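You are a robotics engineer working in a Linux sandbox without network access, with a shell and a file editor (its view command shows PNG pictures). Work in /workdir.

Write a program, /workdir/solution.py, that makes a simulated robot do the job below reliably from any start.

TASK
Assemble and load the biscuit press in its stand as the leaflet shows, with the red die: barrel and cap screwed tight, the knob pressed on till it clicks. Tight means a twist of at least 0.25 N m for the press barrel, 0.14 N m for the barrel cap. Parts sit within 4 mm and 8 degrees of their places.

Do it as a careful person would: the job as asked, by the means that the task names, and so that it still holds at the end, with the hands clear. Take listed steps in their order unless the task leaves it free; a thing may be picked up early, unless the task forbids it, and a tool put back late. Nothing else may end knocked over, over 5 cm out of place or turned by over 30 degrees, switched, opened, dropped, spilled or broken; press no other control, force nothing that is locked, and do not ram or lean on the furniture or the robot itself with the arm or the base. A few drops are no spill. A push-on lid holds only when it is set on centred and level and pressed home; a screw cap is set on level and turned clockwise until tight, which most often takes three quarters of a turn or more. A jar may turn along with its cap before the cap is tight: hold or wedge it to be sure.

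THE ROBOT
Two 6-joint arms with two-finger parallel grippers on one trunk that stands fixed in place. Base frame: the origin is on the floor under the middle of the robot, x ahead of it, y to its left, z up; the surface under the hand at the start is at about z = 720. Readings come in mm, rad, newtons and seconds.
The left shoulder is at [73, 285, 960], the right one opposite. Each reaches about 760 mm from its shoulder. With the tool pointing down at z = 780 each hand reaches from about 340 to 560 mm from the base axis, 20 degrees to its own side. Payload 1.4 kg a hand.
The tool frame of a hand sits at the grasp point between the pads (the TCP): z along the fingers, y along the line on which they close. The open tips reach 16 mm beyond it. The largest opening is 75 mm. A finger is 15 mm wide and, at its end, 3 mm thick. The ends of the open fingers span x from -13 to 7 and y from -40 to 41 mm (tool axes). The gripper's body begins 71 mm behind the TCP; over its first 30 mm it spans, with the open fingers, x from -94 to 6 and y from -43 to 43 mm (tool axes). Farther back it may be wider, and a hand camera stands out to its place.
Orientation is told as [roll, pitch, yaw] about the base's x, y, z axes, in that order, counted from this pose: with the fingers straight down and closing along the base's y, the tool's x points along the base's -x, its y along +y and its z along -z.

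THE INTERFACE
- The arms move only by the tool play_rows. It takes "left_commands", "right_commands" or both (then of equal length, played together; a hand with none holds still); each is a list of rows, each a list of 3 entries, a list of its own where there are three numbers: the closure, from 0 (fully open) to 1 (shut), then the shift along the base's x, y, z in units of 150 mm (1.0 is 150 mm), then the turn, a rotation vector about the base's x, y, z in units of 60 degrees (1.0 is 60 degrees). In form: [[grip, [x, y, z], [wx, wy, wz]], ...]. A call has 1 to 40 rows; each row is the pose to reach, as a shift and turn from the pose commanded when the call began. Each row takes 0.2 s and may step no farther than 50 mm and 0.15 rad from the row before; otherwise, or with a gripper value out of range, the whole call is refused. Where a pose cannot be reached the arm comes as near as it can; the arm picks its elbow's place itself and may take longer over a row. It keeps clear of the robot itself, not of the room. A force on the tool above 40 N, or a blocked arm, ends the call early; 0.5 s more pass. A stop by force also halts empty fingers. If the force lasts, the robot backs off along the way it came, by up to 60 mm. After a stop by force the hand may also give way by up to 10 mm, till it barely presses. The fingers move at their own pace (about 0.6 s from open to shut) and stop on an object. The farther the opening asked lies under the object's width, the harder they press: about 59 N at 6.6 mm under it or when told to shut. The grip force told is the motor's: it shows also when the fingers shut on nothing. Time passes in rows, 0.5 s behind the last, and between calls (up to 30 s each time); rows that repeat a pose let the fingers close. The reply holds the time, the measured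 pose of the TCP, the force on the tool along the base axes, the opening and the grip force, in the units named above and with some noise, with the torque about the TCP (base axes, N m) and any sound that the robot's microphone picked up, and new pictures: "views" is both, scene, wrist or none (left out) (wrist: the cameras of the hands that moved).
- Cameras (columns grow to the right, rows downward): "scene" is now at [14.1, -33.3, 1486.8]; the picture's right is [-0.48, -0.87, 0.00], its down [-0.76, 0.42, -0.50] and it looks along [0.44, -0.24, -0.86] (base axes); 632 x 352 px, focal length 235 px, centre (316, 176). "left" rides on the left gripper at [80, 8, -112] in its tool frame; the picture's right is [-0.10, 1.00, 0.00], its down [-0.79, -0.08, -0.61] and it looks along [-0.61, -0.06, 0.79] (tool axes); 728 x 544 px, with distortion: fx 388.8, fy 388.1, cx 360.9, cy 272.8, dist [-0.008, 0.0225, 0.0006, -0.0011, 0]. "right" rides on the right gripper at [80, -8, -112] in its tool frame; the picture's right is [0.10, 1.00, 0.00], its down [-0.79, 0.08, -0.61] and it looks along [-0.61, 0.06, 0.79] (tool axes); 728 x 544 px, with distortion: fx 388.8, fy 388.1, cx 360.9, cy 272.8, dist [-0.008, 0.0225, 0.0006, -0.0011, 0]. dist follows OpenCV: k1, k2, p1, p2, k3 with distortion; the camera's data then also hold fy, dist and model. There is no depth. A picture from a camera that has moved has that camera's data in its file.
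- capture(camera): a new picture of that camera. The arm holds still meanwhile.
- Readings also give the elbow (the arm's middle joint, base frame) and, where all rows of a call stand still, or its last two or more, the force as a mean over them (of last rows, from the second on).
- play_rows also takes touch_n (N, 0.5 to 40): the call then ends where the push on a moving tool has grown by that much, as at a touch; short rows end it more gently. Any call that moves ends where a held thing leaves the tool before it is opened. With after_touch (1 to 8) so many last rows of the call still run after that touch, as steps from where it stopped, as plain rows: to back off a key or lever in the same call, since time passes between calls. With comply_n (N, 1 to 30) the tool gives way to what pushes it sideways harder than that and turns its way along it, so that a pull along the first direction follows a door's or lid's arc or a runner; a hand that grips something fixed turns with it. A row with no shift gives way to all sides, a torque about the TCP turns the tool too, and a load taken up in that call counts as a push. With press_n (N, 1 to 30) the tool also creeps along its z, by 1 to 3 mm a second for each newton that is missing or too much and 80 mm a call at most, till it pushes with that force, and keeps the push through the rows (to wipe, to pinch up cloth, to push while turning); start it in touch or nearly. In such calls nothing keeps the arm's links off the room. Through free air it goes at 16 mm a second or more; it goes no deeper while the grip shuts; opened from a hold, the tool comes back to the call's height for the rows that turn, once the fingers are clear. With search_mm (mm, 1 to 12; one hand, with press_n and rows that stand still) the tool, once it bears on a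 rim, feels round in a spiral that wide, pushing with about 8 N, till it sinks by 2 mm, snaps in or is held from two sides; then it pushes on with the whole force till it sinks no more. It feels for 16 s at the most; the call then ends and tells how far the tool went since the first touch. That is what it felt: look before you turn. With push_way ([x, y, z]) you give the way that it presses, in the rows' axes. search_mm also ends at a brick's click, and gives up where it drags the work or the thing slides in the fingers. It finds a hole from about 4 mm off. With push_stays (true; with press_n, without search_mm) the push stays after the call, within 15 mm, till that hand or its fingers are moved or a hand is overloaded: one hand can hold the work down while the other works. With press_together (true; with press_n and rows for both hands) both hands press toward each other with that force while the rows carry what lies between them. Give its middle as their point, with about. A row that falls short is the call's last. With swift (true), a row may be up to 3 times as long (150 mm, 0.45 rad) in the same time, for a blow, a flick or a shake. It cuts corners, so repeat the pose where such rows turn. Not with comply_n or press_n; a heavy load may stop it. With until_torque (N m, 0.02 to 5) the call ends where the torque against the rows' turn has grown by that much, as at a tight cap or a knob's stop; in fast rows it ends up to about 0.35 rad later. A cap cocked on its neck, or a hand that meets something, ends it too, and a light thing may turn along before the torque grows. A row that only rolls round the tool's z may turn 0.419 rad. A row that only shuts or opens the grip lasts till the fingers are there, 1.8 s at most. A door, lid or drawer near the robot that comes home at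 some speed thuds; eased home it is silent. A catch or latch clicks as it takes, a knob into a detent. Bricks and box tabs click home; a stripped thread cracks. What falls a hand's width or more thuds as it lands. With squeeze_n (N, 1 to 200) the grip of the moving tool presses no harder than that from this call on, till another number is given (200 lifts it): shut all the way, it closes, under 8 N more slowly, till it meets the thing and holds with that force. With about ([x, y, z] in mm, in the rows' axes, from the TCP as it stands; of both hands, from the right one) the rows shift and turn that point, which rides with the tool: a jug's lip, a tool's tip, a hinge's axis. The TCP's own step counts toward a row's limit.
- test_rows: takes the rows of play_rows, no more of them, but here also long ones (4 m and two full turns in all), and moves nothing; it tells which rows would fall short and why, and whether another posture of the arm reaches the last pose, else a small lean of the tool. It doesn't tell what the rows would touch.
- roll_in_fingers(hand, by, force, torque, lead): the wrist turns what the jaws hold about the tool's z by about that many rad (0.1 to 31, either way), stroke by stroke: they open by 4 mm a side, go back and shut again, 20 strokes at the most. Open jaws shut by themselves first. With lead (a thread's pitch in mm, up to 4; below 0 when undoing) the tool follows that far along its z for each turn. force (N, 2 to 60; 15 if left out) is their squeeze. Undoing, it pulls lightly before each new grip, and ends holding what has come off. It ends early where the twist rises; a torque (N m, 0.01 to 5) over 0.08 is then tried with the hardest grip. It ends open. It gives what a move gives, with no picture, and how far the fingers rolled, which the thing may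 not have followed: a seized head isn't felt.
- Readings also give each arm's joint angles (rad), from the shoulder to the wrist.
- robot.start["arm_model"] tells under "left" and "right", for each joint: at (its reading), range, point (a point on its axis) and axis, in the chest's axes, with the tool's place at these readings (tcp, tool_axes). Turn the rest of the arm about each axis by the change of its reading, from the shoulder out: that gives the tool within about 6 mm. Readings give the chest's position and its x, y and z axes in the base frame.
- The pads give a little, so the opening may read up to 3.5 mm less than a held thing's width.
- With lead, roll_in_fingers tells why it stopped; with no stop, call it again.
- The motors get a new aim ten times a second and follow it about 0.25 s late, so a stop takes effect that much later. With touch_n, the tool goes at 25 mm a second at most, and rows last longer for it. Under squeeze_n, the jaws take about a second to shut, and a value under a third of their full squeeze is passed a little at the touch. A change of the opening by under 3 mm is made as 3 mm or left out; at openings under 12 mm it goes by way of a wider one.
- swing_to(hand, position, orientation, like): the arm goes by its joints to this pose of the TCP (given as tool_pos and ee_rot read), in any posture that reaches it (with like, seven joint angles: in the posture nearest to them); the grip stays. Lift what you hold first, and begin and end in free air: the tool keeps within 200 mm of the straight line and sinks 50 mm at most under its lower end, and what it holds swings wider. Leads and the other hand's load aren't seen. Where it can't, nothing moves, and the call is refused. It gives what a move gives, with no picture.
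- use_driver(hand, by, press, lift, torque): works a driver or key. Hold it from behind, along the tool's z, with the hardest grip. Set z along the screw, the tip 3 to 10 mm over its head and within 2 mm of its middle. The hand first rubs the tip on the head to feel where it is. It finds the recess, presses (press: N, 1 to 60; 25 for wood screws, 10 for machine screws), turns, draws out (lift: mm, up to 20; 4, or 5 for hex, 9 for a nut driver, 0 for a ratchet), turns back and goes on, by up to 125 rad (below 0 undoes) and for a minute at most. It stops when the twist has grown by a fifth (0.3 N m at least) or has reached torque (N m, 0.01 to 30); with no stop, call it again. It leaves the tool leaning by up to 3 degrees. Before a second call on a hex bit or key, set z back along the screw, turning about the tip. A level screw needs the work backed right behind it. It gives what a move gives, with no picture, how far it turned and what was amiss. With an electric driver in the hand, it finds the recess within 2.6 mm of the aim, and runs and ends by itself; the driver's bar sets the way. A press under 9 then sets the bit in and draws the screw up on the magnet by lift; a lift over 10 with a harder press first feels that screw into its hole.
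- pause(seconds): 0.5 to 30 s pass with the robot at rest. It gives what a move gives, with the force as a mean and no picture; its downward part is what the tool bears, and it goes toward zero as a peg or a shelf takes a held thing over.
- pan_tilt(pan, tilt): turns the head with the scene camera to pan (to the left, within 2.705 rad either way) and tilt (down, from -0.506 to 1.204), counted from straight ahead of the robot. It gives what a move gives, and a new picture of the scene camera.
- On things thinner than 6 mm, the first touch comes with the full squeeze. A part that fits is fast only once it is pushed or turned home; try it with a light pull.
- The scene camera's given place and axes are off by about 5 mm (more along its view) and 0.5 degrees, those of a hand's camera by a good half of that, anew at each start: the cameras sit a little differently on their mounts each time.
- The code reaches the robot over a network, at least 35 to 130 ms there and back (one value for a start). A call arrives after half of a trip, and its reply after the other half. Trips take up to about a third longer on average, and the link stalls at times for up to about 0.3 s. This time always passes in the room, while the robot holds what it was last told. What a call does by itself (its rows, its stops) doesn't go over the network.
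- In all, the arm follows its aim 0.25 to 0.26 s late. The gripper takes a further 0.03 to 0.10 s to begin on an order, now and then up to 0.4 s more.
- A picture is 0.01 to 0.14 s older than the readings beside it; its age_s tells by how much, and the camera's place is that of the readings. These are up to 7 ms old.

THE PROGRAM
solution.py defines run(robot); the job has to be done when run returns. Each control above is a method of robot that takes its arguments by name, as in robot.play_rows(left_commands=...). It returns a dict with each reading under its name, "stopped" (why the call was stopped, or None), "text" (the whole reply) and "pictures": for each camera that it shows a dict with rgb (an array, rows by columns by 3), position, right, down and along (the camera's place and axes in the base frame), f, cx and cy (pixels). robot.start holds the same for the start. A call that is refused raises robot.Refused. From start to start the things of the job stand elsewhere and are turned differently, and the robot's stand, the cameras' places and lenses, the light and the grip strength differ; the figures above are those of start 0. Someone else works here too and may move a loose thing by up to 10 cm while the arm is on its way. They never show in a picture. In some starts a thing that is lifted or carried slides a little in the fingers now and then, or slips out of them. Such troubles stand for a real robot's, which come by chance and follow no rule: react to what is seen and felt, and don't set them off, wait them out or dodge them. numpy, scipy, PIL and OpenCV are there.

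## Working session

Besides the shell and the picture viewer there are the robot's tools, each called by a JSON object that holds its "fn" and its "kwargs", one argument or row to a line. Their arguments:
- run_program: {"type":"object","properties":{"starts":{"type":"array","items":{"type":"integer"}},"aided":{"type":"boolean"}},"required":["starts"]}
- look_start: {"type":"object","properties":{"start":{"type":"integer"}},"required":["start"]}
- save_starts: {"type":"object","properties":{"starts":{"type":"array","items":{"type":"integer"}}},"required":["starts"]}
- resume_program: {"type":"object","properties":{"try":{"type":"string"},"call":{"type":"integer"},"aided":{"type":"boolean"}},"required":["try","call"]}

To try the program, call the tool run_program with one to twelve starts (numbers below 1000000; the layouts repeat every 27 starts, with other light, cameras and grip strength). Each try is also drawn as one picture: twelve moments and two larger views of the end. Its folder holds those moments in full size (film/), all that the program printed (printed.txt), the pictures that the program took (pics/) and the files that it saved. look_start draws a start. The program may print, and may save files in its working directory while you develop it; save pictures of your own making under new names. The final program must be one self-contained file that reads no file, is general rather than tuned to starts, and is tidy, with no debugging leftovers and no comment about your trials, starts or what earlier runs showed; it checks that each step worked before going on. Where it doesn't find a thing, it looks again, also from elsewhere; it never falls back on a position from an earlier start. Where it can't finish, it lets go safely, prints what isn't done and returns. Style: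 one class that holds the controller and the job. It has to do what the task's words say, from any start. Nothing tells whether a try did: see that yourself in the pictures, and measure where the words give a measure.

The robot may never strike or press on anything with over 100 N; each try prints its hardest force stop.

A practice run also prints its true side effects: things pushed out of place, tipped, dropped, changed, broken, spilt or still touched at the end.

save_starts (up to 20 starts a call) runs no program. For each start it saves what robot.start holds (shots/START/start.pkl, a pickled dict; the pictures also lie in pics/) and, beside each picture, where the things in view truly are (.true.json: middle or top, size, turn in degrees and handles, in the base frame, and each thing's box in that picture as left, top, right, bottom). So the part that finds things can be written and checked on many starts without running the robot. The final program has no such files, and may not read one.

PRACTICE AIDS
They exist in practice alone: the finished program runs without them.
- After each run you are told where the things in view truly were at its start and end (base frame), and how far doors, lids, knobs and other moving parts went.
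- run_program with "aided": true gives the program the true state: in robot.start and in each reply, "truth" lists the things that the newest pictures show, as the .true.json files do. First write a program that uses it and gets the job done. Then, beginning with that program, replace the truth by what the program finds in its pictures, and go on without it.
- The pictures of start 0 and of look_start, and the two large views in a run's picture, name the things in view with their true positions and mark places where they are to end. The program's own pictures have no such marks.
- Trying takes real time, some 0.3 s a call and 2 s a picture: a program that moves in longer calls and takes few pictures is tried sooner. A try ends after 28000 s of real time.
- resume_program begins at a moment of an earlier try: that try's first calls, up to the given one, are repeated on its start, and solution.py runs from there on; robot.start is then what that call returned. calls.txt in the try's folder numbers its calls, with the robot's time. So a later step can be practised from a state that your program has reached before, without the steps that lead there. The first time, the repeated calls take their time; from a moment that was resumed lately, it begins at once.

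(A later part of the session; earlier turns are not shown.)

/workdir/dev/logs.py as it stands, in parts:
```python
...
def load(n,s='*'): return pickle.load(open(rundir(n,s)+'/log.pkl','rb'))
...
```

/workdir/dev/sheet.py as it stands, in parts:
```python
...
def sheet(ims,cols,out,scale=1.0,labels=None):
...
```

```bash
cd /workdir/dev; cat vis.py geo.py
```

```text
import numpy as np,cv2
from types import SimpleNamespace as NS
from kin import *
cv2.setNumThreads(1)
def T_(R=np.eye(3),p=(0,0,0)):
    T=np.eye(4);T[:3,:3]=R;T[:3,3]=p;return T
def inv(T): return T_(T[:3,:3].T,-T[:3,:3].T@T[:3,3])
def ap(T,P): return P@T[:3,:3].T+T[:3,3]
def ex(d): return T_(rv(d[3:]),d[:3])
def lg(T): return np.r_[T[:3,3],vr(T[:3,:3])]
def mkview(pic):
    im=cv2.GaussianBlur(pic['rgb'].astype(np.float32),(0,0),0.7)
    gx=cv2.Sobel(im,-1,1,0,scale=1/8);gy=cv2.Sobel(im,-1,0,1,scale=1/8)
    R=Rot.from_matrix(np.array([pic['right'],pic['down'],pic['along']]).T).as_matrix()
    v=NS(rgb=pic['rgb'],im=im,gx=gx,gy=gy,T=T_(R,pic['position']),f=np.array([pic['f'],pic.get('fy',pic['f'])]),c=np.array([pic['cx'],pic['cy']]),k=np.array(pic.get('dist',np.zeros(5)),float))
    v.free=np.ones(im.shape[:2],np.uint8)
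    return v
def proj(v,P):
    z=np.maximum(P[...,2],1e-3);x=P[...,0]/z;y=P[...,1]/z;r=np.minimum(x*x+y*y,3);k=v.k
    s=1+r*(k[0]+r*(k[1]+r*k[4]))
    return np.stack([x*s+2*k[2]*x*y+k[3]*(r+2*x*x),y*s+k[2]*(r+2*y*y)+2*k[3]*x*y],-1)*v.f+v.c
def shape(circles=(),walls=(),lines=(),tubes=(),prisms=()):
    sh=NS(circles=list(circles),walls=list(walls),lines=[(np.array(a,float),np.array(b,float)) for a,b in lines],tubes=list(tubes),hulls=[])
    for poly,z0,z1 in prisms:
        q=np.array(poly,float);e=np.roll(q,-1,0)-q;n=np.c_[e[:,1],-e[:,0]];n/=np.linalg.norm(n,axis=1)[:,None]
        n*=np.sign(((q-q.mean(0))*n).sum(1))[:,None]
        sh.hulls.append((np.r_[np.c_[n,np.zeros(len(n))],[[0,0,1],[0,0,-1]]],np.r_[(n*q).sum(1),z1,-z0]))
    return sh
def prism_lines(poly,z0,z1,top=True,bottom=True,up=True):
    L=[]
    for a,b in zip(poly,list(poly[1:])+[poly[0]]):
        if top:L.append(((*a,z1),(*b,z1)))
        if bottom:L.append(((*a,z0),(*b,z0)))
        if up:L.append(((*a,z0),(*a,z1)))
    return L
def hidden(sh,P,eye,eps=0.25):
    D=eye-P;out=np.zeros(len(P),bool)
    with np.errstate(all='ignore'):
        a=(D[:,:2]**2).sum(1)+1e-12;b=(P[:,:2]*D[:,:2]).sum(1);c=(P[:,:2]**2).sum(1)
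        for ri,ro,z0,z1 in sh.tubes:
            t0=(z0+eps-P[:,2])/D[:,2];t1=(z1-eps-P[:,2])/D[:,2]
            ta=np.maximum(np.minimum(t0,t1),0);tb=np.minimum(np.maximum(t0,t1),1);tm=np.clip(-b/a,ta,tb)
            r2=lambda t:a*t*t+2*b*t+c
            out|=(ta<tb)&(r2(tm)<(ro-eps)**2)&(np.maximum(r2(ta),r2(tb))>((ri+eps)**2 if ri else -1))
        for N,d in sh.hulls:
            k=D@N.T;t=(d-eps-P@N.T)/k
            out|=np.maximum(np.where(k<0,t,0).max(1),0)<np.minimum(np.where(k>=0,t,1).min(1),1)
    return out
def edges(sh,eye,step=3.0,counts=None):
    P=[];Tn=[];I=[];C=[]
    def cnt(L):
        n=counts[len(C)] if counts else max(1,int(L/step));C.append(n);return n
    for r,z in sh.circles:
        n=cnt(2*np.pi*r);a=(np.arange(n)+.5)*2*np.pi/n
        P.append(np.c_[r*np.cos(a),r*np.sin(a),np.full(n,z)]);Tn.append(np.c_[-np.sin(a),np.cos(a),np.zeros(n)])
    L=list(sh.lines);d=np.hypot(eye[0],eye[1]);az=np.arctan2(eye[1],eye[0])
    for r,z0,z1 in sh.walls:
        for s in (1,-1):
            a=az+s*np.arccos(min(1,r/d));x,y=r*np.cos(a),r*np.sin(a);L.append((np.array([x,y,z0]),np.array([x,y,z1])))
    for a,b in L:
        l=np.linalg.norm(b-a);n=cnt(l);P.append(a+np.outer((np.arange(n)+.5)/n,b-a));Tn.append(np.tile((b-a)/l,(n,1)))
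    return np.vstack(P),np.vstack(Tn),np.repeat(np.arange(len(C)),C),C
def inside(v,uv,z):
    h,w=v.free.shape;ok=(z>20)&(uv[:,0]>2)&(uv[:,0]<w-3)&(uv[:,1]>2)&(uv[:,1]<h-3)
    i=np.where(ok[:,None],uv,0).round().astype(int);return ok&(v.free[i[:,1],i[:,0]]>0)
def normals(v,Pc,Tc):
    uv=proj(v,Pc);t=proj(v,Pc+0.1*Tc)-uv;t/=np.linalg.norm(t,axis=-1,keepdims=True)+1e-12
    return uv,np.stack([-t[...,1],t[...,0]],-1)
def peaks(v,uv,n,reach,keep=3):
    s=np.arange(-reach-1,reach+1.01,0.5,dtype=np.float32)
    X=(uv[:,None]+s[None,:,None]*n[:,None]).astype(np.float32)
    gx=cv2.remap(v.gx,X,None,cv2.INTER_LINEAR);gy=cv2.remap(v.gy,X,None,cv2.INTER_LINEAR)
    nx=n[:,0,None,None];ny=n[:,1,None,None]
    g=np.sqrt(((gx*nx+gy*ny)**2).mean(2));t=np.sqrt(((gy*nx-gx*ny)**2).mean(2))
    m=g[:,1:-1];pk=(m>g[:,:-2])&(m>=g[:,2:])&(t[:,1:-1]<0.5*m+0.3)
    off=s[1:-1]+0.25*(g[:,:-2]-g[:,2:])/np.minimum(g[:,:-2]-2*m+g[:,2:],-1e-6)
    m=np.where(pk,m,0);i=np.argsort(-m,1)[:,:keep]
    return np.take_along_axis(np.where(pk,off,0),i,1),np.take_along_axis(m,i,1)
def orient(v,blur):
    if not hasattr(v,'o'):
        a=(v.gx**2).mean(2);b=(v.gy**2).mean(2);c=(v.gx*v.gy).mean(2);e=a+b
        w=1/(e+9+cv2.GaussianBlur(e,(0,0),3));v.o=np.dstack([(a-b)*w,2*c*w])*v.free[...,None]
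    return cv2.GaussianBlur(v.o,(0,0),blur) if blur else v.o
def shift_scores(O,uv,n,R):
    Op=cv2.copyMakeBorder(O,R+1,R+1,R+1,R+1,cv2.BORDER_CONSTANT);S=np.zeros((2*R+1,2*R+1),np.float32)
    for (x,y),(a,b) in zip(uv.round().astype(int)+1,n):
        w=Op[y:y+2*R+1,x:x+2*R+1];S+=w[...,0]*np.float32(a*a-b*b)+w[...,1]*np.float32(2*a*b)
    return S
def visible(v,sh,Tco,step=3,others=()):
    eye=inv(Tco)[:3,3];P,Tn,I,C=edges(sh,eye,step);Pc=ap(Tco,P);uv,n=normals(v,Pc,Tn@Tco[:3,:3].T)
    ok=inside(v,uv,Pc[:,2])&~hidden(sh,P,eye)
    for s2,T2 in others:
        Ti=inv(T2);ok&=~hidden(s2,ap(Ti,Pc),Ti[:3,3])
    return NS(P=P[ok],Pc=Pc[ok],uv=uv[ok],n=n[ok],I=I[ok],ok=ok,C=C)
def draw(im,uv,col=(0,255,0),k=1):
    for u in uv: cv2.circle(im,tuple(((u+.5)*k*16-8).round().astype(int)),8,col,-1,cv2.LINE_AA,4)
def crude_mask(v,h):
    for poly in ([(0,544),(0,400),(85,395),(250,195),(285,215),(285,395),(435,385),(435,205),(470,195),(700,395),(728,400),(728,544)],):
        cv2.fillPoly(v.free,[np.array(poly)],0)
def stand_shape(g):
    hb,xo,yo,ys,xi,xs,bx,by,zt=g
    blocks=[[(sx*xo,sy*ys),(sx*xo,sy*yo),(sx*xi,sy*yo),(sx*xs,sy*ys)] for sx in(1,-1) for sy in(1,-1)]
    base=[(bx,by),(-bx,by),(-bx,-by),(bx,-by)]
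    L=prism_lines(base,0.5,zt,up=False)
    for b in blocks:L+=prism_lines(b,hb,28,up=False)
    return shape(lines=L,prisms=[(base,0.5,zt)]+[(b,hb,28) for b in blocks])
G0=[16,48,34,5.5,11,35,74.5,54.5,15.5]
def rect_shape(x,y,z0,z1):
    b=[(x,y),(-x,y),(-x,-y),(x,-y)];return shape(lines=prism_lines(b,z0,z1,bottom=False,up=False),prisms=[(b,z0,z1)])
def jac_cam(v,Pc,n):
    "d(n.uv)/d(motion of points in camera frame: shift, turn about camera)"
    z=Pc[:,2];g=np.c_[n*v.f/z[:,None],-(n*v.f*Pc[:,:2]).sum(1)/z**2];return g
def pick(off,mag,r,sig):
    "offsets of candidates relative to the current model; returns residual, weight"
    d=off-r[:,None];w=np.minimum(1,mag/8)*(mag>1.2)/(1+(d/sig)**2)**2
    i=w.argmax(1)[:,None];return np.take_along_axis(d,i,1)[:,0],np.take_along_axis(w,i,1)[:,0]
def fit_cam(v,items,Tc,sp=10,sr=0.08,sched=((8,4),(5,2),(3,1),(2,0.7))):
    T0=Tc.copy();W=np.diag([sp**-2]*3+[sr**-2]*3)
    for reach,sig in sched:
        E=[visible(v,sh,inv(Tc)@To,3,[(s2,inv(Tc)@T2) for s2,T2 in items if s2 is not sh]) for sh,To in items]
        Pw=np.vstack([ap(To,e.P) for e,(sh,To) in zip(E,items)]);uv=np.vstack([e.uv for e in E]);n=np.vstack([e.n for e in E])
        off,mag=peaks(v,uv,n,reach)
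        for it in range(4):
            Pc=ap(inv(Tc),Pw);r=((proj(v,Pc)-uv)*n).sum(1);d,w=pick(off,mag,r,sig)
            g=jac_cam(v,Pc,n);Jm=-np.c_[g,np.cross(Pc,g)];H=Jm.T@(Jm*w[:,None])+W
            Tc=Tc@ex(np.linalg.solve(H,Jm.T@(w*d)-W@lg(inv(T0)@Tc)))
    return Tc,np.mean((abs(d)<1)&(w>0)),np.linalg.inv(H)
def coarse_cam(v,sh,To,Tc,R=50,rolls=np.radians(np.arange(-7,7.1,1.4)),zs=(0,)):
    O=orient(v,1.5);best=(-1e9,Tc)
    for a in rolls:
      for z in zs:
        c=ap(inv(Tc),To[:3,3]);T1=Tc@ex(np.r_[c/np.linalg.norm(c)*z,c/np.linalg.norm(c)*a]);e=visible(v,sh,inv(T1)@To,5)
        if len(e.P)<10: continue
        S=shift_scores(O,e.uv,e.n,R);j,i=np.unravel_index(S.argmax(),S.shape)
        if S.max()>best[0]:
            m=e.uv.mean(0);r0=np.r_[(m-v.c)/v.f,1];r1=np.r_[(m+[i-R,j-R]-v.c)/v.f,1];w=np.cross(r1,r0)/np.linalg.norm(r0)/np.linalg.norm(r1)
            best=(S.max(),T1@ex(np.r_[0,0,0,w]))
    return best[1]
from vis import *
def wing(g):
    x0,x1,y,z0,z1=27.5,g['wx'],g['wy'],g['wz0'],g['wz'];L=[];Pr=[]
    for s in(1,-1):
        b=[(s*29.2,y),(s*x1,y),(s*x1,-y),(s*29.2,-y)]
        for z in(z0,z1):L+=[((*b[i],z),(*b[i+1],z)) for i in range(3)]
        L+=[((*b[i],z0),(*b[i],z1)) for i in(1,2)];Pr.append(([(s*x0,y),(s*x1,y),(s*x1,-y),(s*x0,-y)],z0,z1))
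    return L,Pr
def mk(kind,g):
    if kind=='stand': return stand_shape([g[k] for k in 'hb xo yo ys xi xs bx by zt'.split()])
    if kind=='board':
        return rect_shape(g['x'],g['y'],-10,g['z'])
    if kind in('die','dough'): return shape([(g['rt'],g['zt']),(g['rb'],g['zb'])],[(g['r'],2,g['zt']-2)],tubes=[(0,min(g['rt'],g['rb']),g['zb'],g['zt'])])
    if kind=='cap': return shape([(g['rt'],g['zt']),(g['rb'],g['zb']),(g['rh'],19)],[(g['r'],2,17)],tubes=[(0,min(g['rt'],g['rb']),g['zb'],g['zt'])])
    if kind=='knob': return shape([(g['rt'],g['zt']),(g['rb'],g['zb']),(g['rn0'],0.3)],[(g['r'],17,24),(g['rn'],1,14)],tubes=[(0,min(g['rt'],g['rb']),g['zb'],g['zt']),(0,g['rn0'],0,16)])
    if kind=='plunger': return shape([(g['rt'],g['zt']),(g['rb'],0.3),(g['rp'],g['zp'])],[(g['r'],1,9),(g['rr'],11,62)],tubes=[(0,min(g['rt'],g['rb']),0.3,g['zt']),(0,g['rr'],10,63)])
    if kind=='ring':
        L,Pr=wing(g)
        return shape([(g['rt'],g['zt']),(g['ri'],g['zt']),(g['rb'],0.3),(g['rh'],g['zf']),(g['rf'],g['zf'])],[(g['r'],1,23)],L,[(max(g['ri'],g['rf']),min(g['rt'],g['rb']),0.3,g['zt']),(g['rh'],28,0.3,g['zf'])],Pr)
    if kind=='barrel':
        return shape([(g['re'],g['z0']),(g['re'],g['z1']),(g['ri'],g['z0']),(g['ri'],g['z1']),(g['rb'],g['b0']),(g['rb'],g['b1'])],[(g['r'],12,50),(g['r'],82,90),(g['rw'],56,76)],tubes=[(g['ri'],g['re'],g['z0'],g['z1']),(g['ri'],g['rb'],g['b0'],g['b1'])])
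GEO=dict(stand=dict(zip('hb xo yo ys xi xs bx by zt'.split(),G0)),board=dict(x=359.5,y=139.5,z=-0.4),
 die=dict(rt=23.7,zt=8.7,rb=23.7,zb=0.3,r=24),dough=dict(rt=19.7,zt=69.7,rb=19.7,zb=0.3,r=20),
 cap=dict(rt=29,zt=19,rb=28.7,zb=0.2,rh=7,r=29),knob=dict(rt=17.5,zt=26,rb=17.7,zb=15,rn0=11.5,r=18,rn=11.5),
 plunger=dict(rt=20.8,zt=10,rb=20.8,rp=3,zp=66,r=21,rr=5),
 ring=dict(rt=28.8,zt=24,ri=25.6,rb=28.8,rh=18,zf=4,rf=25.5,r=29,wx=43.8,wy=3.8,wz0=0.3,wz=14),
 barrel=dict(re=24.8,z0=0,z1=100,ri=22,rb=26.8,b0=52,b1=79,r=25,rw=27))
KIND={'press stand':'stand','winged nose ring':'ring','flower die':'die','clover die':'die','ring die':'die','press barrel':'barrel','dough log':'dough','plunger':'plunger','barrel cap':'cap','plunger knob':'knob','white prep board':'board'}
def tpose(t):
    c=t['centre'];R=Rz(np.radians(t['yaw']))
    if t['name']=='press barrel' and t['tilt']==90: R=R@Ry(-np.pi/2);return T_(R,np.array([c[0],c[1],757])-R[:,2]*50)
    return T_(R,[c[0],c[1],730])
```

```bash
cd /workdir/dev; cat fing.py kerr.py kerr3.py ba.py truths.py logs.py fake.py sheet.py ov.py; cat ../solution.py
```

```text
import sys;sys.path.insert(0,'/workdir/dev')
from logs import *;from vis import *
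from scipy.optimize import least_squares
np.set_printoptions(precision=2,suppress=True,linewidth=200)
D={}
def add(key,h,p,r): D.setdefault(key,[]).append((p,r[h+'_gripper_width'],inv(T_(rpy(r[h+'_ee_rot']),r[h+'_tool_pos']))@mkview(p).T))
for s in [3,9,24]:
    for h in SIDE:
        P=[p for p in pics(load(7,s)) if p[1]==h]
        for p in P[-5:]+P[1:8]: add((s,h),h,p[2],p[3])
for s in range(30):
    if s in(3,9,24):continue
    st=pickle.load(open(f'shots/{s}/start.pkl','rb'))
    for h in SIDE: add((s,h),h,st['pictures'][h],st)
NOM={h:T_(Rot.from_matrix([x[2][:3,:3] for k in D if k[1]==h for x in D[k]]).mean().as_matrix(),np.mean([x[2][:3,3] for k in D if k[1]==h for x in D[k]],0)) for h in SIDE}
for h in SIDE:print(h,NOM[h][:3,3],np.round(vr(NOM[h][:3,:3]),5).tolist(),np.std([D[k][0][2][:3,3] for k in D if k[1]==h],0))
v=mkview(D[3,'right'][0][0])
pl=[(249.5,210),(212.7,250.5),(95.5,336.4),(50,390),(254,211),(256.4,233),(234.5,397)];pr=[(461.8,227.7),(487.7,270.5),(616.4,383),(632,412.7),(457.3,227.7),(450,253.6),(451.8,440)]
X=np.array([least_squares(lambda x:np.r_[proj(v,ap(inv(NOM['right']),x*[1,-1,1]-[0,37.5,0]))-a,proj(v,ap(inv(NOM['right']),x+[0,37.5,0]))-b,100*(x[1]-y)],[0,3,0.]).x for a,b,y in zip(pl,pr,[1.8,7,22,23,0,0,0])]);print(X)
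X=np.array([[6.3,2.6,15.85],[6.5,7.4,-11.9],[6.7,23,-50],[9,23,-63],[5.4,0,15.5],[-7.85,0,14.4],[-44,0,-29.35]])
SEG=[(0,1),(1,2),(4,5),(5,6),(0,4)];CN=[10,30,6,30,2];ts=[(np.arange(n)+1)/(n+1) for n in CN]
Wm=np.zeros((sum(CN),7));k=0;Tm=Wm.copy()
for (a,b),t in zip(SEG,ts):Wm[k:k+len(t),a]=1-t;Wm[k:k+len(t),b]=t;Tm[k:k+len(t),a]=-1;Tm[k:k+len(t),b]=1;k+=len(t)
def pts(X,w):
    P=Wm@X+[0,w/2,0];T=Tm@X;T/=np.linalg.norm(T,axis=1)[:,None];return np.r_[P,P*[1,-1,1]],np.r_[T,T*[1,-1,1]]
M={k:NOM[k[1]].copy() for k in D};VW={k:[mkview(x[0]) for x in D[k]] for k in D}
for k in VW:
    for v in VW[k]:del v.im
G=np.stack(np.meshgrid(*[np.arange(-6,6.1,.75)]*3),-1).reshape(-1,3)
for k in D:
    S=0
    for v,(p,w,_) in list(zip(VW[k],D[k]))[:4]:
        P,T=pts(X,w);Ti=inv(M[k]);Pc=ap(Ti,P);uv,n=normals(v,Pc,T@Ti[:3,:3].T);o=cv2.remap(orient(v,1.5),proj(v,Pc[None]-G[:,None]).astype(np.float32),None,1)
        S=S+o[...,0]@(n[:,0]**2-n[:,1]**2)+o[...,1]@(2*n[:,0]*n[:,1])
    M[k]=M[k]@T_(np.eye(3),G[S.argmax()])
for reach,sig in [(6,3),(5,2),(4,1.5),(4,1.5),(4,1.5),(3,1),(3,1),(3,.7),(3,.7),(3,.7)]:
    H=np.eye(21)*.3;b=np.zeros(21);back={};good=[]
    for j,x in((13,0),(16,0),(8,-50),(18,-44)):H[j,j]+=1e4;b[j]-=1e4*(X.ravel()[j]-x)
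    for k in D:
        Wp=np.diag([2.**-2]*3+[.003**-2]*3);Hc=Wp.copy();bc=-Wp@lg(inv(NOM[k[1]])@M[k]);B=np.zeros((6,21));Ti=inv(M[k])
        for v,(p,w,_) in zip(VW[k],D[k]):
            P,T=pts(X,w);Pc=ap(Ti,P);uv,n=normals(v,Pc,T@Ti[:3,:3].T);off,mag=peaks(v,uv,n,reach);d,wt=pick(off,mag,np.zeros(len(off)),sig);wt=wt*(w>5)
            g=jac_cam(v,Pc,n);Jc=-np.c_[g,np.cross(Pc,g)];go=g@Ti[:3,:3];go[len(Wm):,1]*=-1;Jx=(np.r_[Wm,Wm][:,:,None]*go[:,None]).reshape(-1,21)
            Hc+=Jc.T@(Jc*wt[:,None]);bc+=Jc.T@(wt*d);B+=Jc.T@(Jx*wt[:,None]);H+=Jx.T@(Jx*wt[:,None]);b+=Jx.T@(wt*d);good.append(np.mean((abs(d)<.6)&(wt>0)))
        Hi=np.linalg.inv(Hc);back[k]=(Hi,B,bc);H-=B.T@Hi@B;b-=B.T@Hi@bc
    x=np.linalg.solve(H,b)*(reach<14);X+=x.reshape(7,3)
    for k,(Hi,B,bc) in back.items():M[k]=M[k]@ex(Hi@(bc-B@x))
print(np.percentile(good,[5,25,50,90]));print(X)
for h in SIDE:
    e=np.array([lg(inv(NOM[h])@M[k]) for k in D if k[1]==h])*[1,1,1,57,57,57];print(h,e.mean(0),e.std(0),abs(e).max(0))
print(np.sqrt(np.diag(back[3,'left'][0]))*[1,1,1,57,57,57]);pickle.dump((X,M,NOM),open('dev/fing.pkl','wb'))

ims=[]
for k,j in [((3,'right'),0),((3,'right'),3),((9,'left'),1),((15,'left'),0)]:
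    v=VW[k][j];im=(255*(v.rgb/255.)**0.55).astype(np.uint8);draw(im,proj(v,ap(inv(M[k]),pts(X,D[k][j][1])[0])));ims.append(im[180:460])
sheet(ims,2,'/tmp/s.png')
import sys;sys.path.insert(0,'/workdir/dev')
from ba import *
V,OB,GEO=pickle.load(open('dev/ba.pkl','rb'))
def grav(h,q):
    p,R,P,A=fk(h,q,True)
    com=[(P[1]+P[2])/2,(P[2]+P[3])/2,(P[3]+P[4])/2,p+R@[-44,0,-125],p+R@[80,0,-111]];m=[1.5,1.0,0.8,0.7,0.1];first=[1,2,3,5,5]
    return np.array([sum(mm*A[j]@np.cross(c-P[j],[0,0,-9.81e-3]) for c,mm,f in zip(com,m,first) if f>=j) for j in range(6)])
if __name__=='__main__':
 for s in [9,3,24,18]:
  for h in SIDE:
    W=[w for w in V if w.s==s and w.h==h];A=[];B=[];Cs=[]
    for w in W:
        q=ik(h,w.Tr[:3,3],w.Tr[:3,:3]);p,R,P,Ax=fk(h,q,True);c=w.Tn[:3,3];Rc=w.Tn[:3,:3]
        Jq=np.r_[Rc.T@np.cross(Ax,c-P).T,Rc.T@Ax.T];w.Jq=Jq;w.tau=grav(h,q);w.q=q
        A.append(np.c_[Jq,np.eye(6)]);B.append(lg(inv(w.Tn)@w.T));Cs.append(w.C*1+np.diag([.1]*3+[1e-6]*3)+Jq@Jq.T*0.005**2)
    P0=np.diag([.05**-2]*6+[3**-2]*3+[.005**-2]*3)
    H=P0+sum(a.T@np.linalg.solve(c,a) for a,c in zip(A,Cs));x=np.linalg.solve(H,sum(a.T@np.linalg.solve(c,b) for a,c,b in zip(A,Cs,B)))
    res=np.array([b-a@x for a,b in zip(A,B)]);dq=np.array([np.linalg.solve(w.Jq,r) for w,r in zip(W,res)])
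    print(s,h,len(W),'off',np.degrees(x[:6]),'mount',x[6:9],np.degrees(x[9:]),'rms',res[:,:3].std(0),np.degrees(res[:,3:].std(0)),'dq',np.degrees(dq.std(0)))
    if s==3:
      for w,d in list(zip(W,dq))[:14]: print('    ',w.i,np.degrees(d+x[:6]),w.tau,np.sqrt(np.diag(w.C))[3:]*57)
import sys;sys.path.insert(0,'/workdir/dev')
from kerr import *
from scipy.optimize import minimize
DATA=[]
def frames(h,a):
    R=Rz(a[0]);F=[np.eye(3),R];R=R@Ry(a[1]);F.append(R);R=R@Ry(a[2]-np.pi/2);F.append(R);R=R@Ry(a[3]-np.pi/2);F.append(R);R=R@Rx(a[4]);F.append(R);return F
for s in [9,3,24]:
  L=load(7 if s!=18 else 4,s)
  for h in SIDE:
    Q=[canon(h,l[2][h+'_joint angles']) for l in L];play=np.zeros(6);PL=[play]
    for a,b in zip(Q,Q[1:]): play=np.clip(play-(b-a)/0.005,-1,1);PL.append(play)
    W=[w for w in V if w.s==s and w.h==h and w.i>0];F={};B=[];C=[];JJ=[]
    for w in W:
        q=ik(h,w.Tr[:3,3],w.Tr[:3,:3]);p,R,P,Ax=fk(h,q,True);c=w.Tn[:3,3];Rc=w.Tn[:3,:3]
        Jq=np.r_[Rc.T@np.cross(Ax,c-P).T,Rc.T@Ax.T];tau=grav(h,q);fr=frames(h,q)
        f=dict(off=Jq*.03,mountp=np.eye(6)[:,:3]*2,mountr=np.eye(6)[:,3:]*.003,play1=(Jq*PL[w.i])[:,:1]*.003,play=(Jq*PL[w.i])[:,1:]*.002,flexw=(Jq*tau)[:,3:]*.01,flex=(Jq*tau)[:,1:3]*.001,sgn=(Jq*np.tanh(tau/0.05))[:,3:]*.003,
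          sc=np.c_[Jq*np.sin(q),Jq*np.cos(q)]*.003,sc2=np.c_[Jq*np.sin(2*q),Jq*np.cos(2*q)]*.002,
          link=np.hstack([np.r_[Rc.T@x,np.zeros((3,3))] for x in fr]),
          tilt=np.hstack([np.r_[Rc.T@np.cross(x.T,c-pp).T,Rc.T@x] for x,pp in zip(fr,P)])*.003)
        for k in f:F.setdefault(k,[]).append(f[k])
        B.append(lg(inv(w.Tn)@w.T));C.append(w.C);JJ.append(Jq)
    from scipy.linalg import block_diag as bd
    K={k:np.vstack(x)@np.vstack(x).T for k,x in F.items()};K['vis']=bd(*C)
    for j in range(6):K['n%d'%j]=bd(*[np.outer(x[:,j],x[:,j])*np.radians(.1)**2 for x in JJ])
    K['np']=np.diag(np.tile([1,1,1,0,0,0.],len(W)))*.1
    DATA.append((K,np.concatenate(B),F))
ks=list(DATA[0][0])
def nll(x):
    t=0;g=np.zeros(len(x))
    for K,y,F in DATA:
        S=sum(np.exp(2*a)*K[k] for a,k in zip(x,ks));Si=np.linalg.inv(S);al=Si@y;t+=.5*y@al+.5*np.linalg.slogdet(S)[1];M=Si-np.outer(al,al)
        g+=[np.exp(2*a)*(M*K[k]).sum() for a,k in zip(x,ks)]
    return t,g
r=minimize(nll,np.zeros(len(ks)),jac=True,method='L-BFGS-B',bounds=[(-4,3)]*len(ks));print(r.fun,{k:round(float(np.exp(a)),2) for k,a in zip(ks,r.x)})
for K,y,F in DATA:
    S=sum(np.exp(2*a)*K[k] for a,k in zip(r.x,ks));al=np.linalg.solve(S,y)
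    print(*[(k,np.exp(2*r.x[ks.index(k)])*np.vstack(F[k]).T@al*u) for k,u in [('play1',.003*57),('play',.002*57),('sgn',.003*57),('flexw',.57),('flex',.057)]])
import sys;sys.path.insert(0,'/workdir/dev')
from logs import *;from geo import *;from truths import truth
import os
np.set_printoptions(precision=2,suppress=True,linewidth=200)
def allvis(v,O,SH,Tc,step=3):
    Ti=inv(Tc);return {n:visible(v,SH[KIND[n]],Ti@T,step*(2 if KIND[n]=='board' else 0.6 if KIND[n]!='stand' else 1),[(SH[KIND[m]],Ti@T2) for m,T2 in O.items() if m!=n and KIND[m]!='board']) for n,T in O.items()}
if __name__=='__main__':
  if os.path.exists('/tmp/ba.pkl'): V,OB,GEO=pickle.load(open('/tmp/ba.pkl','rb'))
  else:
    V=[];OB={};SH={k:mk(k,g) for k,g in GEO.items()}
    for run,s in [(7,9),(7,3),(7,24),(4,18)]:
        O=OB[s]={n:tpose(t) for n,t in truth(s).items() if n in KIND}
        for i,h,p,r in pics(load(run,s)):
            if h=='scene' or r[h+'_gripper_width']<70: continue
            v=mkview(p);crude_mask(v,h);Om=orient(v,2);best=(-1,)
            for a in np.radians([-3,-1.5,0,1.5,3]):
                T1=v.T@ex([0,0,0,0,0,a]);E=allvis(v,O,SH,T1,8);uv=np.vstack([e.uv for e in E.values()]);n=np.vstack([e.n for e in E.values()])
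                S=shift_scores(Om,uv,n,35);j,k=np.unravel_index(S.argmax(),S.shape)
                if S.max()>best[0]:best=(S.max(),T1@ex([0,0,0,(j-35)/420,-(k-35)/420,0]))
            Tc,q,C=fit_cam(v,[(SH[KIND[n]],T) for n,T in O.items()],best[1],sched=((12,6),(8,4),(5,2),(3,1)))
            V.append(NS(run=run,s=s,i=i,h=h,pic=p,q=canon(h,r[h+'_joint angles']),Tr=T_(rpy(r[h+'_ee_rot']),r[h+'_tool_pos']),Tn=v.T,T=Tc,fit=q))
  TR={s:{n:tpose(t) for n,t in truth(s).items() if n in KIND} for s in OB}
  for reach,sig in eval(sys.argv[1]):
    SH={k:mk(k,g) for k,g in GEO.items()};idx={};N=0
    for k,g in GEO.items():
        for p in g: idx[k,p]=N;N+=1
    for s in OB:
        for n in OB[s]: idx[s,n]=N;N+=3
    H=np.zeros((N,N));b=np.zeros(N);back=[]
    for w in V:
        v=mkview(w.pic);crude_mask(v,w.h);E=allvis(v,OB[w.s],SH,w.T);rows=[];D=[];W=[];Jc=[];good=[]
        for n,e in E.items():
            if len(e.P)<3: continue
            k=KIND[n];To=OB[w.s][n];Tco=inv(w.T)@To;off,mag=peaks(v,e.uv,e.n,reach);d,wt=pick(off,mag,np.zeros(len(off)),sig)
            g=jac_cam(v,e.Pc,e.n);go=g@Tco[:3,:3];gw=g@w.T[:3,:3].T;Jr=np.zeros((len(d),N));eye=inv(Tco)[:3,3]
            for p in GEO[k]:
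                P2=edges(mk(k,{**GEO[k],p:GEO[k][p]+0.01}),eye,counts=e.C)[0][e.ok];Jr[:,idx[k,p]]=((P2-e.P)*go).sum(1)/0.01
            j=idx[w.s,n];Jr[:,j:j+2]=gw[:,:2]
            if k in('stand','board','ring','barrel'):Jr[:,j+2]=np.cross(e.P@To[:3,:3].T,gw)[:,2]
            rows.append(Jr);D.append(d);W.append(wt);Jc.append(-np.c_[g,np.cross(e.Pc,g)]);good.append((abs(d)<1)&(wt>0))
        Jr=np.vstack(rows);D=np.concatenate(D);W=np.concatenate(W);Jc=np.vstack(Jc);w.fit=np.concatenate(good).mean()
        Hc=Jc.T@(Jc*W[:,None])+np.diag([.01]*3+[100]*3);Hi=np.linalg.inv(Hc);B=Jc.T@(Jr*W[:,None]);bc=Jc.T@(W*D);w.C=Hi
        back.append((Hi,B,bc))
        if w.fit>0.5: H+=Jr.T@(Jr*W[:,None])-B.T@Hi@B;b+=Jr.T@(W*D)-B.T@Hi@bc
    H+=np.eye(N)*0.5
    for s in OB:
        for n,T in OB[s].items():
            j=idx[s,n];H[j,j]+=30;H[j+1,j+1]+=30;c=np.array([0,0,50. if KIND[n]=='barrel' else 0]);b[j:j+2]+=30*(ap(TR[s][n],c)-ap(T,c))[:2]
    x=np.linalg.solve(H,b)*1.0
    for k,g in GEO.items():
        for p in g:g[p]+=x[idx[k,p]]
    for s in OB:
        for n,T in OB[s].items():
            j=idx[s,n];T[:2,3]+=x[j:j+2];T[:3,:3]=Rz(x[j+2])@T[:3,:3]
    for w,(Hi,B,bc) in zip(V,back): w.T=w.T@ex(Hi@(bc-B@x))
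    print(reach,sig,np.round(np.percentile([w.fit for w in V],[0,5,25,50,90]),2),flush=True)
  pickle.dump((V,OB,GEO),open('/tmp/ba.pkl','wb'))
  for k,g in GEO.items():print(k,{p:round(float(x),2) for p,x in g.items()})
  print([(w.s,w.i) for w in V if w.fit<0.5])
import json,glob,pickle,sys
NAMES=['press stand','winged nose ring','flower die','clover die','ring die','press barrel','dough log','plunger','barrel cap','plunger knob','white prep board']
def truth(s):
    d={}
    for c in ['scene','left','right']:
        for t in json.load(open(f'/workdir/shots/{s}/pics/000_{c}.true.json'))['things']:
            d[t['name']]=t
    return d
if __name__=='__main__':
  oth=set()
  for s in range(30):
    d=truth(s)
    st=pickle.load(open(f'/workdir/shots/{s}/start.pkl','rb'))
    print('START',s,st['left_tool_pos'],st['right_tool_pos'],st['head pan, tilt'])
    for n in sorted(d):
        t=d[n]
        if n not in NAMES: oth.add(n); continue
        print('   %-12s'%n[:12],*[int(x) for x in t['centre']],'y',int(t['yaw']),'t',t['tilt'],end=';')
    print()
  print(oth)
  for n in NAMES:
    print(n,set(tuple(truth(s)[n]['size']) for s in range(30) if n in truth(s)))
import pickle,glob,sys,numpy as np
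sys.path.insert(0,'/workdir/dev')
from sheet import sheet
def rundir(n,s='*'): return sorted(glob.glob(f'/workdir/runs/{int(n):03d}_start{s}'))[0]
def load(n,s='*'): return pickle.load(open(rundir(n,s)+'/log.pkl','rb'))
def pics(L):
    out=[]
    for i,(name,k,r,c) in enumerate(L):
        for cam,p in (r.get('pictures') or {}).items(): out.append((i,cam,p,r))
    return out
import sys,pickle,json,runpy,os
sys.path.insert(0,'/workdir/dev')
from kin import *
from truths import truth
class Fake:
    class Refused(Exception):pass
    def __init__(s,n):
        s.start=pickle.load(open(f'/workdir/shots/{n}/start.pkl','rb'));s.start['truth']=list(truth(n).values());s.st=dict(s.start);s.st['pictures']={}
    def play_rows(s,**k):
        for h in SIDE:
            rows=k.get(h+'_commands')
            if rows:
                assert len(rows)<=40
                g,d,w=rows[-1];p=np.array(s.st[h+'_tool_pos'])+np.array(d)*150;R=rv(np.array(w)*np.pi/3)@rpy(s.st[h+'_ee_rot'])
                a=ik(h,p,R)
                if a is None or (a<LO).any() or (a>HI).any(): print('!!!!UNREACH',h,p,a)
                s.st=dict(s.st);s.st[h+'_tool_pos']=p;s.st[h+'_ee_rot']=torpy(R)
        return s.st
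    def __getattr__(s,n): return lambda **k:s.st
os.chdir('/tmp');runpy.run_path('/workdir/solution.py')['run'](Fake(int(sys.argv[1])))
import sys,pickle,numpy as np,cv2
from PIL import Image
def sheet(ims,cols,out,scale=1.0,labels=None):
    h=max(i.shape[0] for i in ims);w=max(i.shape[1] for i in ims)
    rows=(len(ims)+cols-1)//cols
    S=np.zeros((rows*h,cols*w,3),np.uint8)
    for k,i in enumerate(ims):
        i=i.copy()
        if labels: cv2.putText(i,str(labels[k]),(5,22),0,0.7,(0,255,255),2)
        S[k//cols*h:k//cols*h+i.shape[0],k%cols*w:k%cols*w+i.shape[1]]=i
    if scale!=1: S=cv2.resize(S,None,fx=scale,fy=scale,interpolation=cv2.INTER_AREA if scale<1 else cv2.INTER_CUBIC)
    Image.fromarray(S).save(out)
if __name__=='__main__':
    ims=[];lab=[]
    for s in sys.argv[2:]:
        st=pickle.load(open(f'/workdir/shots/{s}/start.pkl','rb'))
        for c in sys.argv[1].split(','):
            ims.append(st['pictures'][c]['rgb']);lab.append(s+c)
    sheet(ims,2,'/tmp/s.png',1,lab)
import sys;sys.path.insert(0,'/workdir/dev')
from ba import *
V,OB,GEO=pickle.load(open('/tmp/ba.pkl','rb'));SH={k:mk(k,g) for k,g in GEO.items()}
ims=[]
for s,i,n in eval(sys.argv[1]):
    w=[w for w in V if w.s==s and w.i==i][0];v=mkview(w.pic);crude_mask(v,w.h);e=allvis(v,OB[s],SH,w.T,5)[n]
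    c=(e.uv.max(0)+e.uv.min(0))/2;r=(e.uv.max(0)-e.uv.min(0)).max()/2+8;k=470/(2*r)
    M=np.array([[-k,0,235+k*c[0]],[0,-k,235+k*c[1]]]);im=cv2.warpAffine((255*(v.rgb/255.)**0.8).astype(np.uint8),M,(470,470),flags=cv2.INTER_CUBIC)
    for u in e.uv@M[:,:2].T+M[:,2]: cv2.circle(im,tuple((u*16).round().astype(int)),18,(0,200,0),-1,cv2.LINE_AA,4)
    ims.append(im)
sheet(ims,3,'/tmp/s.png')
import sys
sys.path.insert(0,'/workdir/dev')
from base import *
def run(robot):
    d=Dev(robot);rng=np.random.default_rng(int(abs(robot.start['left_tool_pos'][0])*10))
    try:
        T={t['name']:t for t in robot.start['truth']}
        S=np.array(T['press stand']['centre'])
        for h,o in [('left','right'),('right','left')]:
            s=SIDE[h]
            jmove(d,o,[250,-350*s,970],ori(-0.2*s))
            n=0
            while n<20:
                tilt=rng.uniform(-0.05,0.7);ro=rng.uniform(-1.7,1.7);side=rng.normal()*0.15
                tgt=S+rng.normal(size=3)*[35,35,0]
                R=ori(azim(h,S),tilt)@Rx(side)@Rz(ro)
                ray=R@np.array([-0.45,0,0.89]);dist=rng.uniform(190,340)
                p=tgt-ray*dist-R@[80,0,-111]
                cam=tgt-ray*dist
                if not ok(h,p,R,0.06) or p[2]<835 or cam[2]<870 or p[0]<250 or p[1]*s<-130: continue
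                if (p+R@[-94,0,-71])[2]<850: continue
                jmove(d,h,p,R,hold=2,views='wrist');d.show(h);n+=1
            B=np.array(T['white prep board']['centre'])
            p=np.array([B[0]-70,B[1]+s*130,830]);R=ori(azim(h,p))
            jmove(d,h,p+[0,0,40],R)
            for g in [0,0.25,0.5,0.75,1]:
                d.move(h,p,R,g=g,hold=4,views='wrist')
            d.move(h,p+[0,0,60],R,g=0,hold=3)
        jmove(d,'right',[250,-350,970],ori(-0.2))
        d.call('pan_tilt',pan=0,tilt=1.0)
    finally: d.save()
```

View /workdir/start0/pics/000_scene.png

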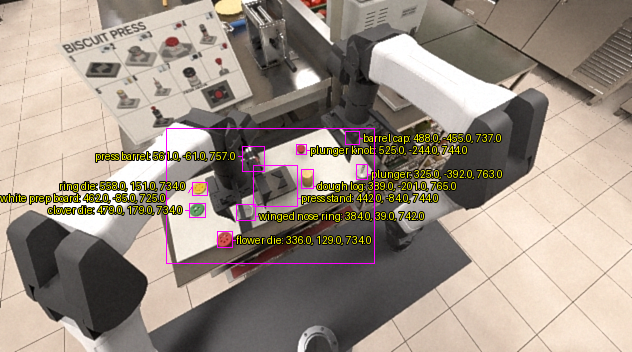

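```bash
cd /workdir; ls runs/006_start18 runs/006_start18/pics runs/004_start18/pics shots/0 shots/0/pics; cat shots/0/pics/000_scene.true.json | head -c 3000
```

```text
runs/004_start18/pics:
000_left.json
000_left.png
000_right.json
000_right.png
000_scene.json
000_scene.png
005_right.json
005_right.png
006_right.json
006_right.png
007_right.json
007_right.png
009_right.json
009_right.png
013_right.json
013_right.png
014_right.json
014_right.png
018_right.json
018_right.png
019_right.json
019_right.png
023_right.json
023_right.png
027_right.json
027_right.png
031_right.json
031_right.png
032_right.json
032_right.png
036_right.json
036_right.png
042_left.json
042_left.png
043_left.json
043_left.png
044_left.json
044_left.png
048_left.json
048_left.png
052_left.json
052_left.png
056_left.json
056_left.png
060_left.json
060_left.png
063_left.json
063_left.png
067_left.json
067_left.png
068_left.json
068_left.png
070_left.json
070_left.png
071_left.json
071_left.png

runs/006_start18:
calls.txt
film
film.png
log.pkl
pics
printed.txt
solution.py

runs/006_start18/pics:
000_left.json
000_left.png
000_right.json
000_right.png
000_scene.json
000_scene.png
002_left.json
002_left.png
003_left.json
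003_left.png
005_left.json
005_left.png
009_left.json
009_left.png
010_left.json
010_left.png
011_left.json
011_left.png
013_left.json
013_left.png
015_right.json
015_right.png
017_right.json
017_right.png
019_right.json
019_right.png
030_left.json
030_left.png
031_left.json
031_left.png
032_left.json
032_left.png
034_left.json
034_left.png
036_right.json
036_right.png
038_right.json
038_right.png
040_right.json
040_right.png
050_left.json
050_left.png
052_left.json
052_left.png
053_left.json
053_left.png
055_left.json
055_left.png
057_right.json
057_right.png
059_right.json
059_right.png
061_right.json
061_right.png
072_right.json
072_right.png
074_right.json
074_right.png
075_right.json
075_right.png
076_right.json
076_right.png
079_left.json
079_left.png
080_left.json
080_left.png
083_left.json
083_left.png
093_right.json
093_right.png
094_right.json
094_right.png
095_right.json
095_right.png
097_right.json
097_right.png
099_left.json
099_left.png
100_left.json
100_left.png
103_left.json
103_left.png

shots/0:
pics
start.pkl

shots/0/pics:
000_left.json
000_left.png
000_left.true.json
000_right.json
000_right.png
000_right.true.json
000_scene.json
000_scene.png
000_scene.true.json
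{"time_s": 0.0, "things": [{"name": "press stand", "centre": [442.0, -84.0, 744.0], "size": [150.0, 110.0, 28.0], "yaw": -93.0, "tilt": 0, "foot_top_z": [730.0, 758.0], "box": [253, 165, 297, 206]}, {"name": "winged nose ring", "centre": [384.0, 39.0, 742.0], "size": [88.0, 58.0, 24.0], "yaw": 2.0, "tilt": 0, "foot_top_z": [730.0, 754.0], "box": [236, 204, 255, 220]}, {"name": "flower die", "centre": [336.0, 129.0, 734.0], "size": [48.0, 48.0, 9.0], "yaw": 169.0, "tilt": 0, "foot_top_z": [730.0, 739.0], "box": [217, 231, 232, 247]}, {"name": "dough log", "centre": [389.0, -201.0, 765.0], "size": [40.0, 40.0, 70.0], "yaw": -147.0, "tilt": 0, "foot_top_z": [730.0, 800.0], "box": [301, 169, 313, 188]}, {"name": "plunger", "centre": [325.0, -392.0, 763.0], "size": [42.0, 42.0, 66.0], "yaw": -177.0, "tilt": 0, "foot_top_z": [730.0, 796.0], "box": [356, 164, 367, 179]}, {"name": "press barrel", "centre": [561.0, -61.0, 757.0], "size": [54.0, 54.0, 100.0], "yaw": -162.0, "tilt": 90, "foot_top_z": [730.0, 784.0], "box": [242, 146, 264, 171]}, {"name": "barrel cap", "centre": [488.0, -455.0, 737.0], "size": [58.0, 58.0, 19.0], "yaw": -56.0, "tilt": 17, "foot_top_z": [717.0, 758.0], "box": [345, 131, 359, 144]}, {"name": "plunger knob", "centre": [525.0, -244.0, 744.0], "size": [36.0, 36.0, 29.0], "yaw": -163.0, "tilt": 0, "foot_top_z": [730.0, 759.0], "box": [296, 144, 306, 154]}, {"name": "white prep board", "centre": [462.0, -85.0, 725.0], "size": [720.0, 280.0, 10.0], "yaw": -93.0, "tilt": 0, "foot_top_z": [720.0, 730.0], "box": [166, 128, 374, 263]}, {"name": "clover die", "centre": [479.0, 179.0, 734.0], "size": [48.0, 48.0, 9.0], "yaw": -93.0, "tilt": 0, "foot_top_z": [730.0, 739.0], "box": [189, 203, 205, 217]}, {"name": "ring die", "centre": [558.0, 151.0, 734.0], "size":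 [48.0, 48.0, 9.0], "yaw": -93.0, "tilt": 0, "foot_top_z": [730.0, 739.0], "box": [192, 182, 207, 195]}]}
```

```bash
cd /workdir; python -c "
import sys;sys.path.insert(0,'dev')
from sheet import *
ims=[np.array(Image.open('runs/006_start18/pics/'+n+'.png').convert('RGB'))[::-1,::-1] for n in ['003_left','010_left','032_left','053_left','075_right','095_right']]
sheet(ims,2,'/tmp/s.png')
"; cat runs/006_start18/calls.txt | head -20; python -c "
import sys;sys.path.insert(0,'/workdir/dev')
from logs import *
L=load(6,18)
print(L[5][2]['text']); print(L[5][2].keys()); print(L[0][2].keys()); print(L[5][2]['pictures']['left'].keys())
"
```

```text
1 2.0 s play_rows
2 5.0 s play_rows
3 6.3 s play_rows
4 7.7 s play_rows
5 10.7 s play_rows
6 12.3 s play_rows
7 13.7 s play_rows
8 15.1 s play_rows
9 18.2 s play_rows
10 20.2 s play_rows
11 22.8 s play_rows
12 26.1 s play_rows
13 27.5 s play_rows
14 30.8 s play_rows
15 30.9 s capture
16 34.5 s play_rows
17 36.9 s play_rows
18 38.3 s play_rows
19 39.6 s play_rows
20 41.4 s play_rows
t: 10.7
left_tool_pos: [382.6, 246.7, 947.8]
left_ee_rot: [0.007, 0.0, -0.145]
left_wrist_force: [-3.3, 0.7, -1.3]
left_moment: [0.01, -0.07, 0.02]
left_gripper_width: 74.9
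left_finger_force: 0.0
left_joint angles: [0.166, 0.386, 0.0, 1.491, 1.265, 1.578, 0.021]
left_elbow: [177.9, 279.9, 1205.0]
right_tool_pos: [300.3, -329.1, 947.3]
right_ee_rot: [-0.002, 0.004, -0.101]
right_wrist_force: [0.2, 0.5, 0.3]
right_moment: [0.02, 0.01, 0.01]
right_gripper_width: 74.9
right_finger_force: 0.0
right_joint angles: [-0.117, 0.065, 0.0, 1.89, 1.19, 1.573, -0.014]
right_elbow: [97.0, -303.9, 1222.9]
left joints allow a turn about the tool's z of: [2.094, -2.094]
chest position: [0.1, -0.0, 959.9]
chest axes: [[1.0, 0.0, 0.0], [0.0, 1.0, 0.0], [0.0, 0.0, 1.0]]
head pan, tilt: [0.122, 1.08]
dict_keys(['stopped', 'text', 't', 'left_tool_pos', 'left_ee_rot', 'left_wrist_force', 'left_moment', 'left_gripper_width', 'left_finger_force', 'left_joint angles', 'left_elbow', 'right_tool_pos', 'right_ee_rot', 'right_wrist_force', 'right_moment', 'right_gripper_width', 'right_finger_force', 'right_joint angles', 'right_elbow', "left joints allow a turn about the tool's z of", 'chest position', 'chest axes', 'head pan, tilt', 'truth', 'pictures'])
dict_keys(['stopped', 'text', 't', 'left_tool_pos', 'left_ee_rot', 'left_wrist_force', 'left_moment', 'left_gripper_width', 'left_finger_force', 'left_joint angles', 'left_elbow', 'right_tool_pos', 'right_ee_rot', 'right_wrist_force', 'right_moment', 'right_gripper_width', 'right_finger_force', 'right_joint angles', 'right_elbow', 'chest position', 'chest axes', 'head pan, tilt', 'truth', 'pictures', 'arm_model'])Traceback (most recent call last):
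  File "<string>", line 5, in <module>
    print(L[5][2]['text']); print(L[5][2].keys()); print(L[0][2].keys()); print(L[5][2]['pictures']['left'].keys())
                                                                                ~~~~~~~~~~~~~~~~~~~^^^^^^^^
KeyError: 'left'
```

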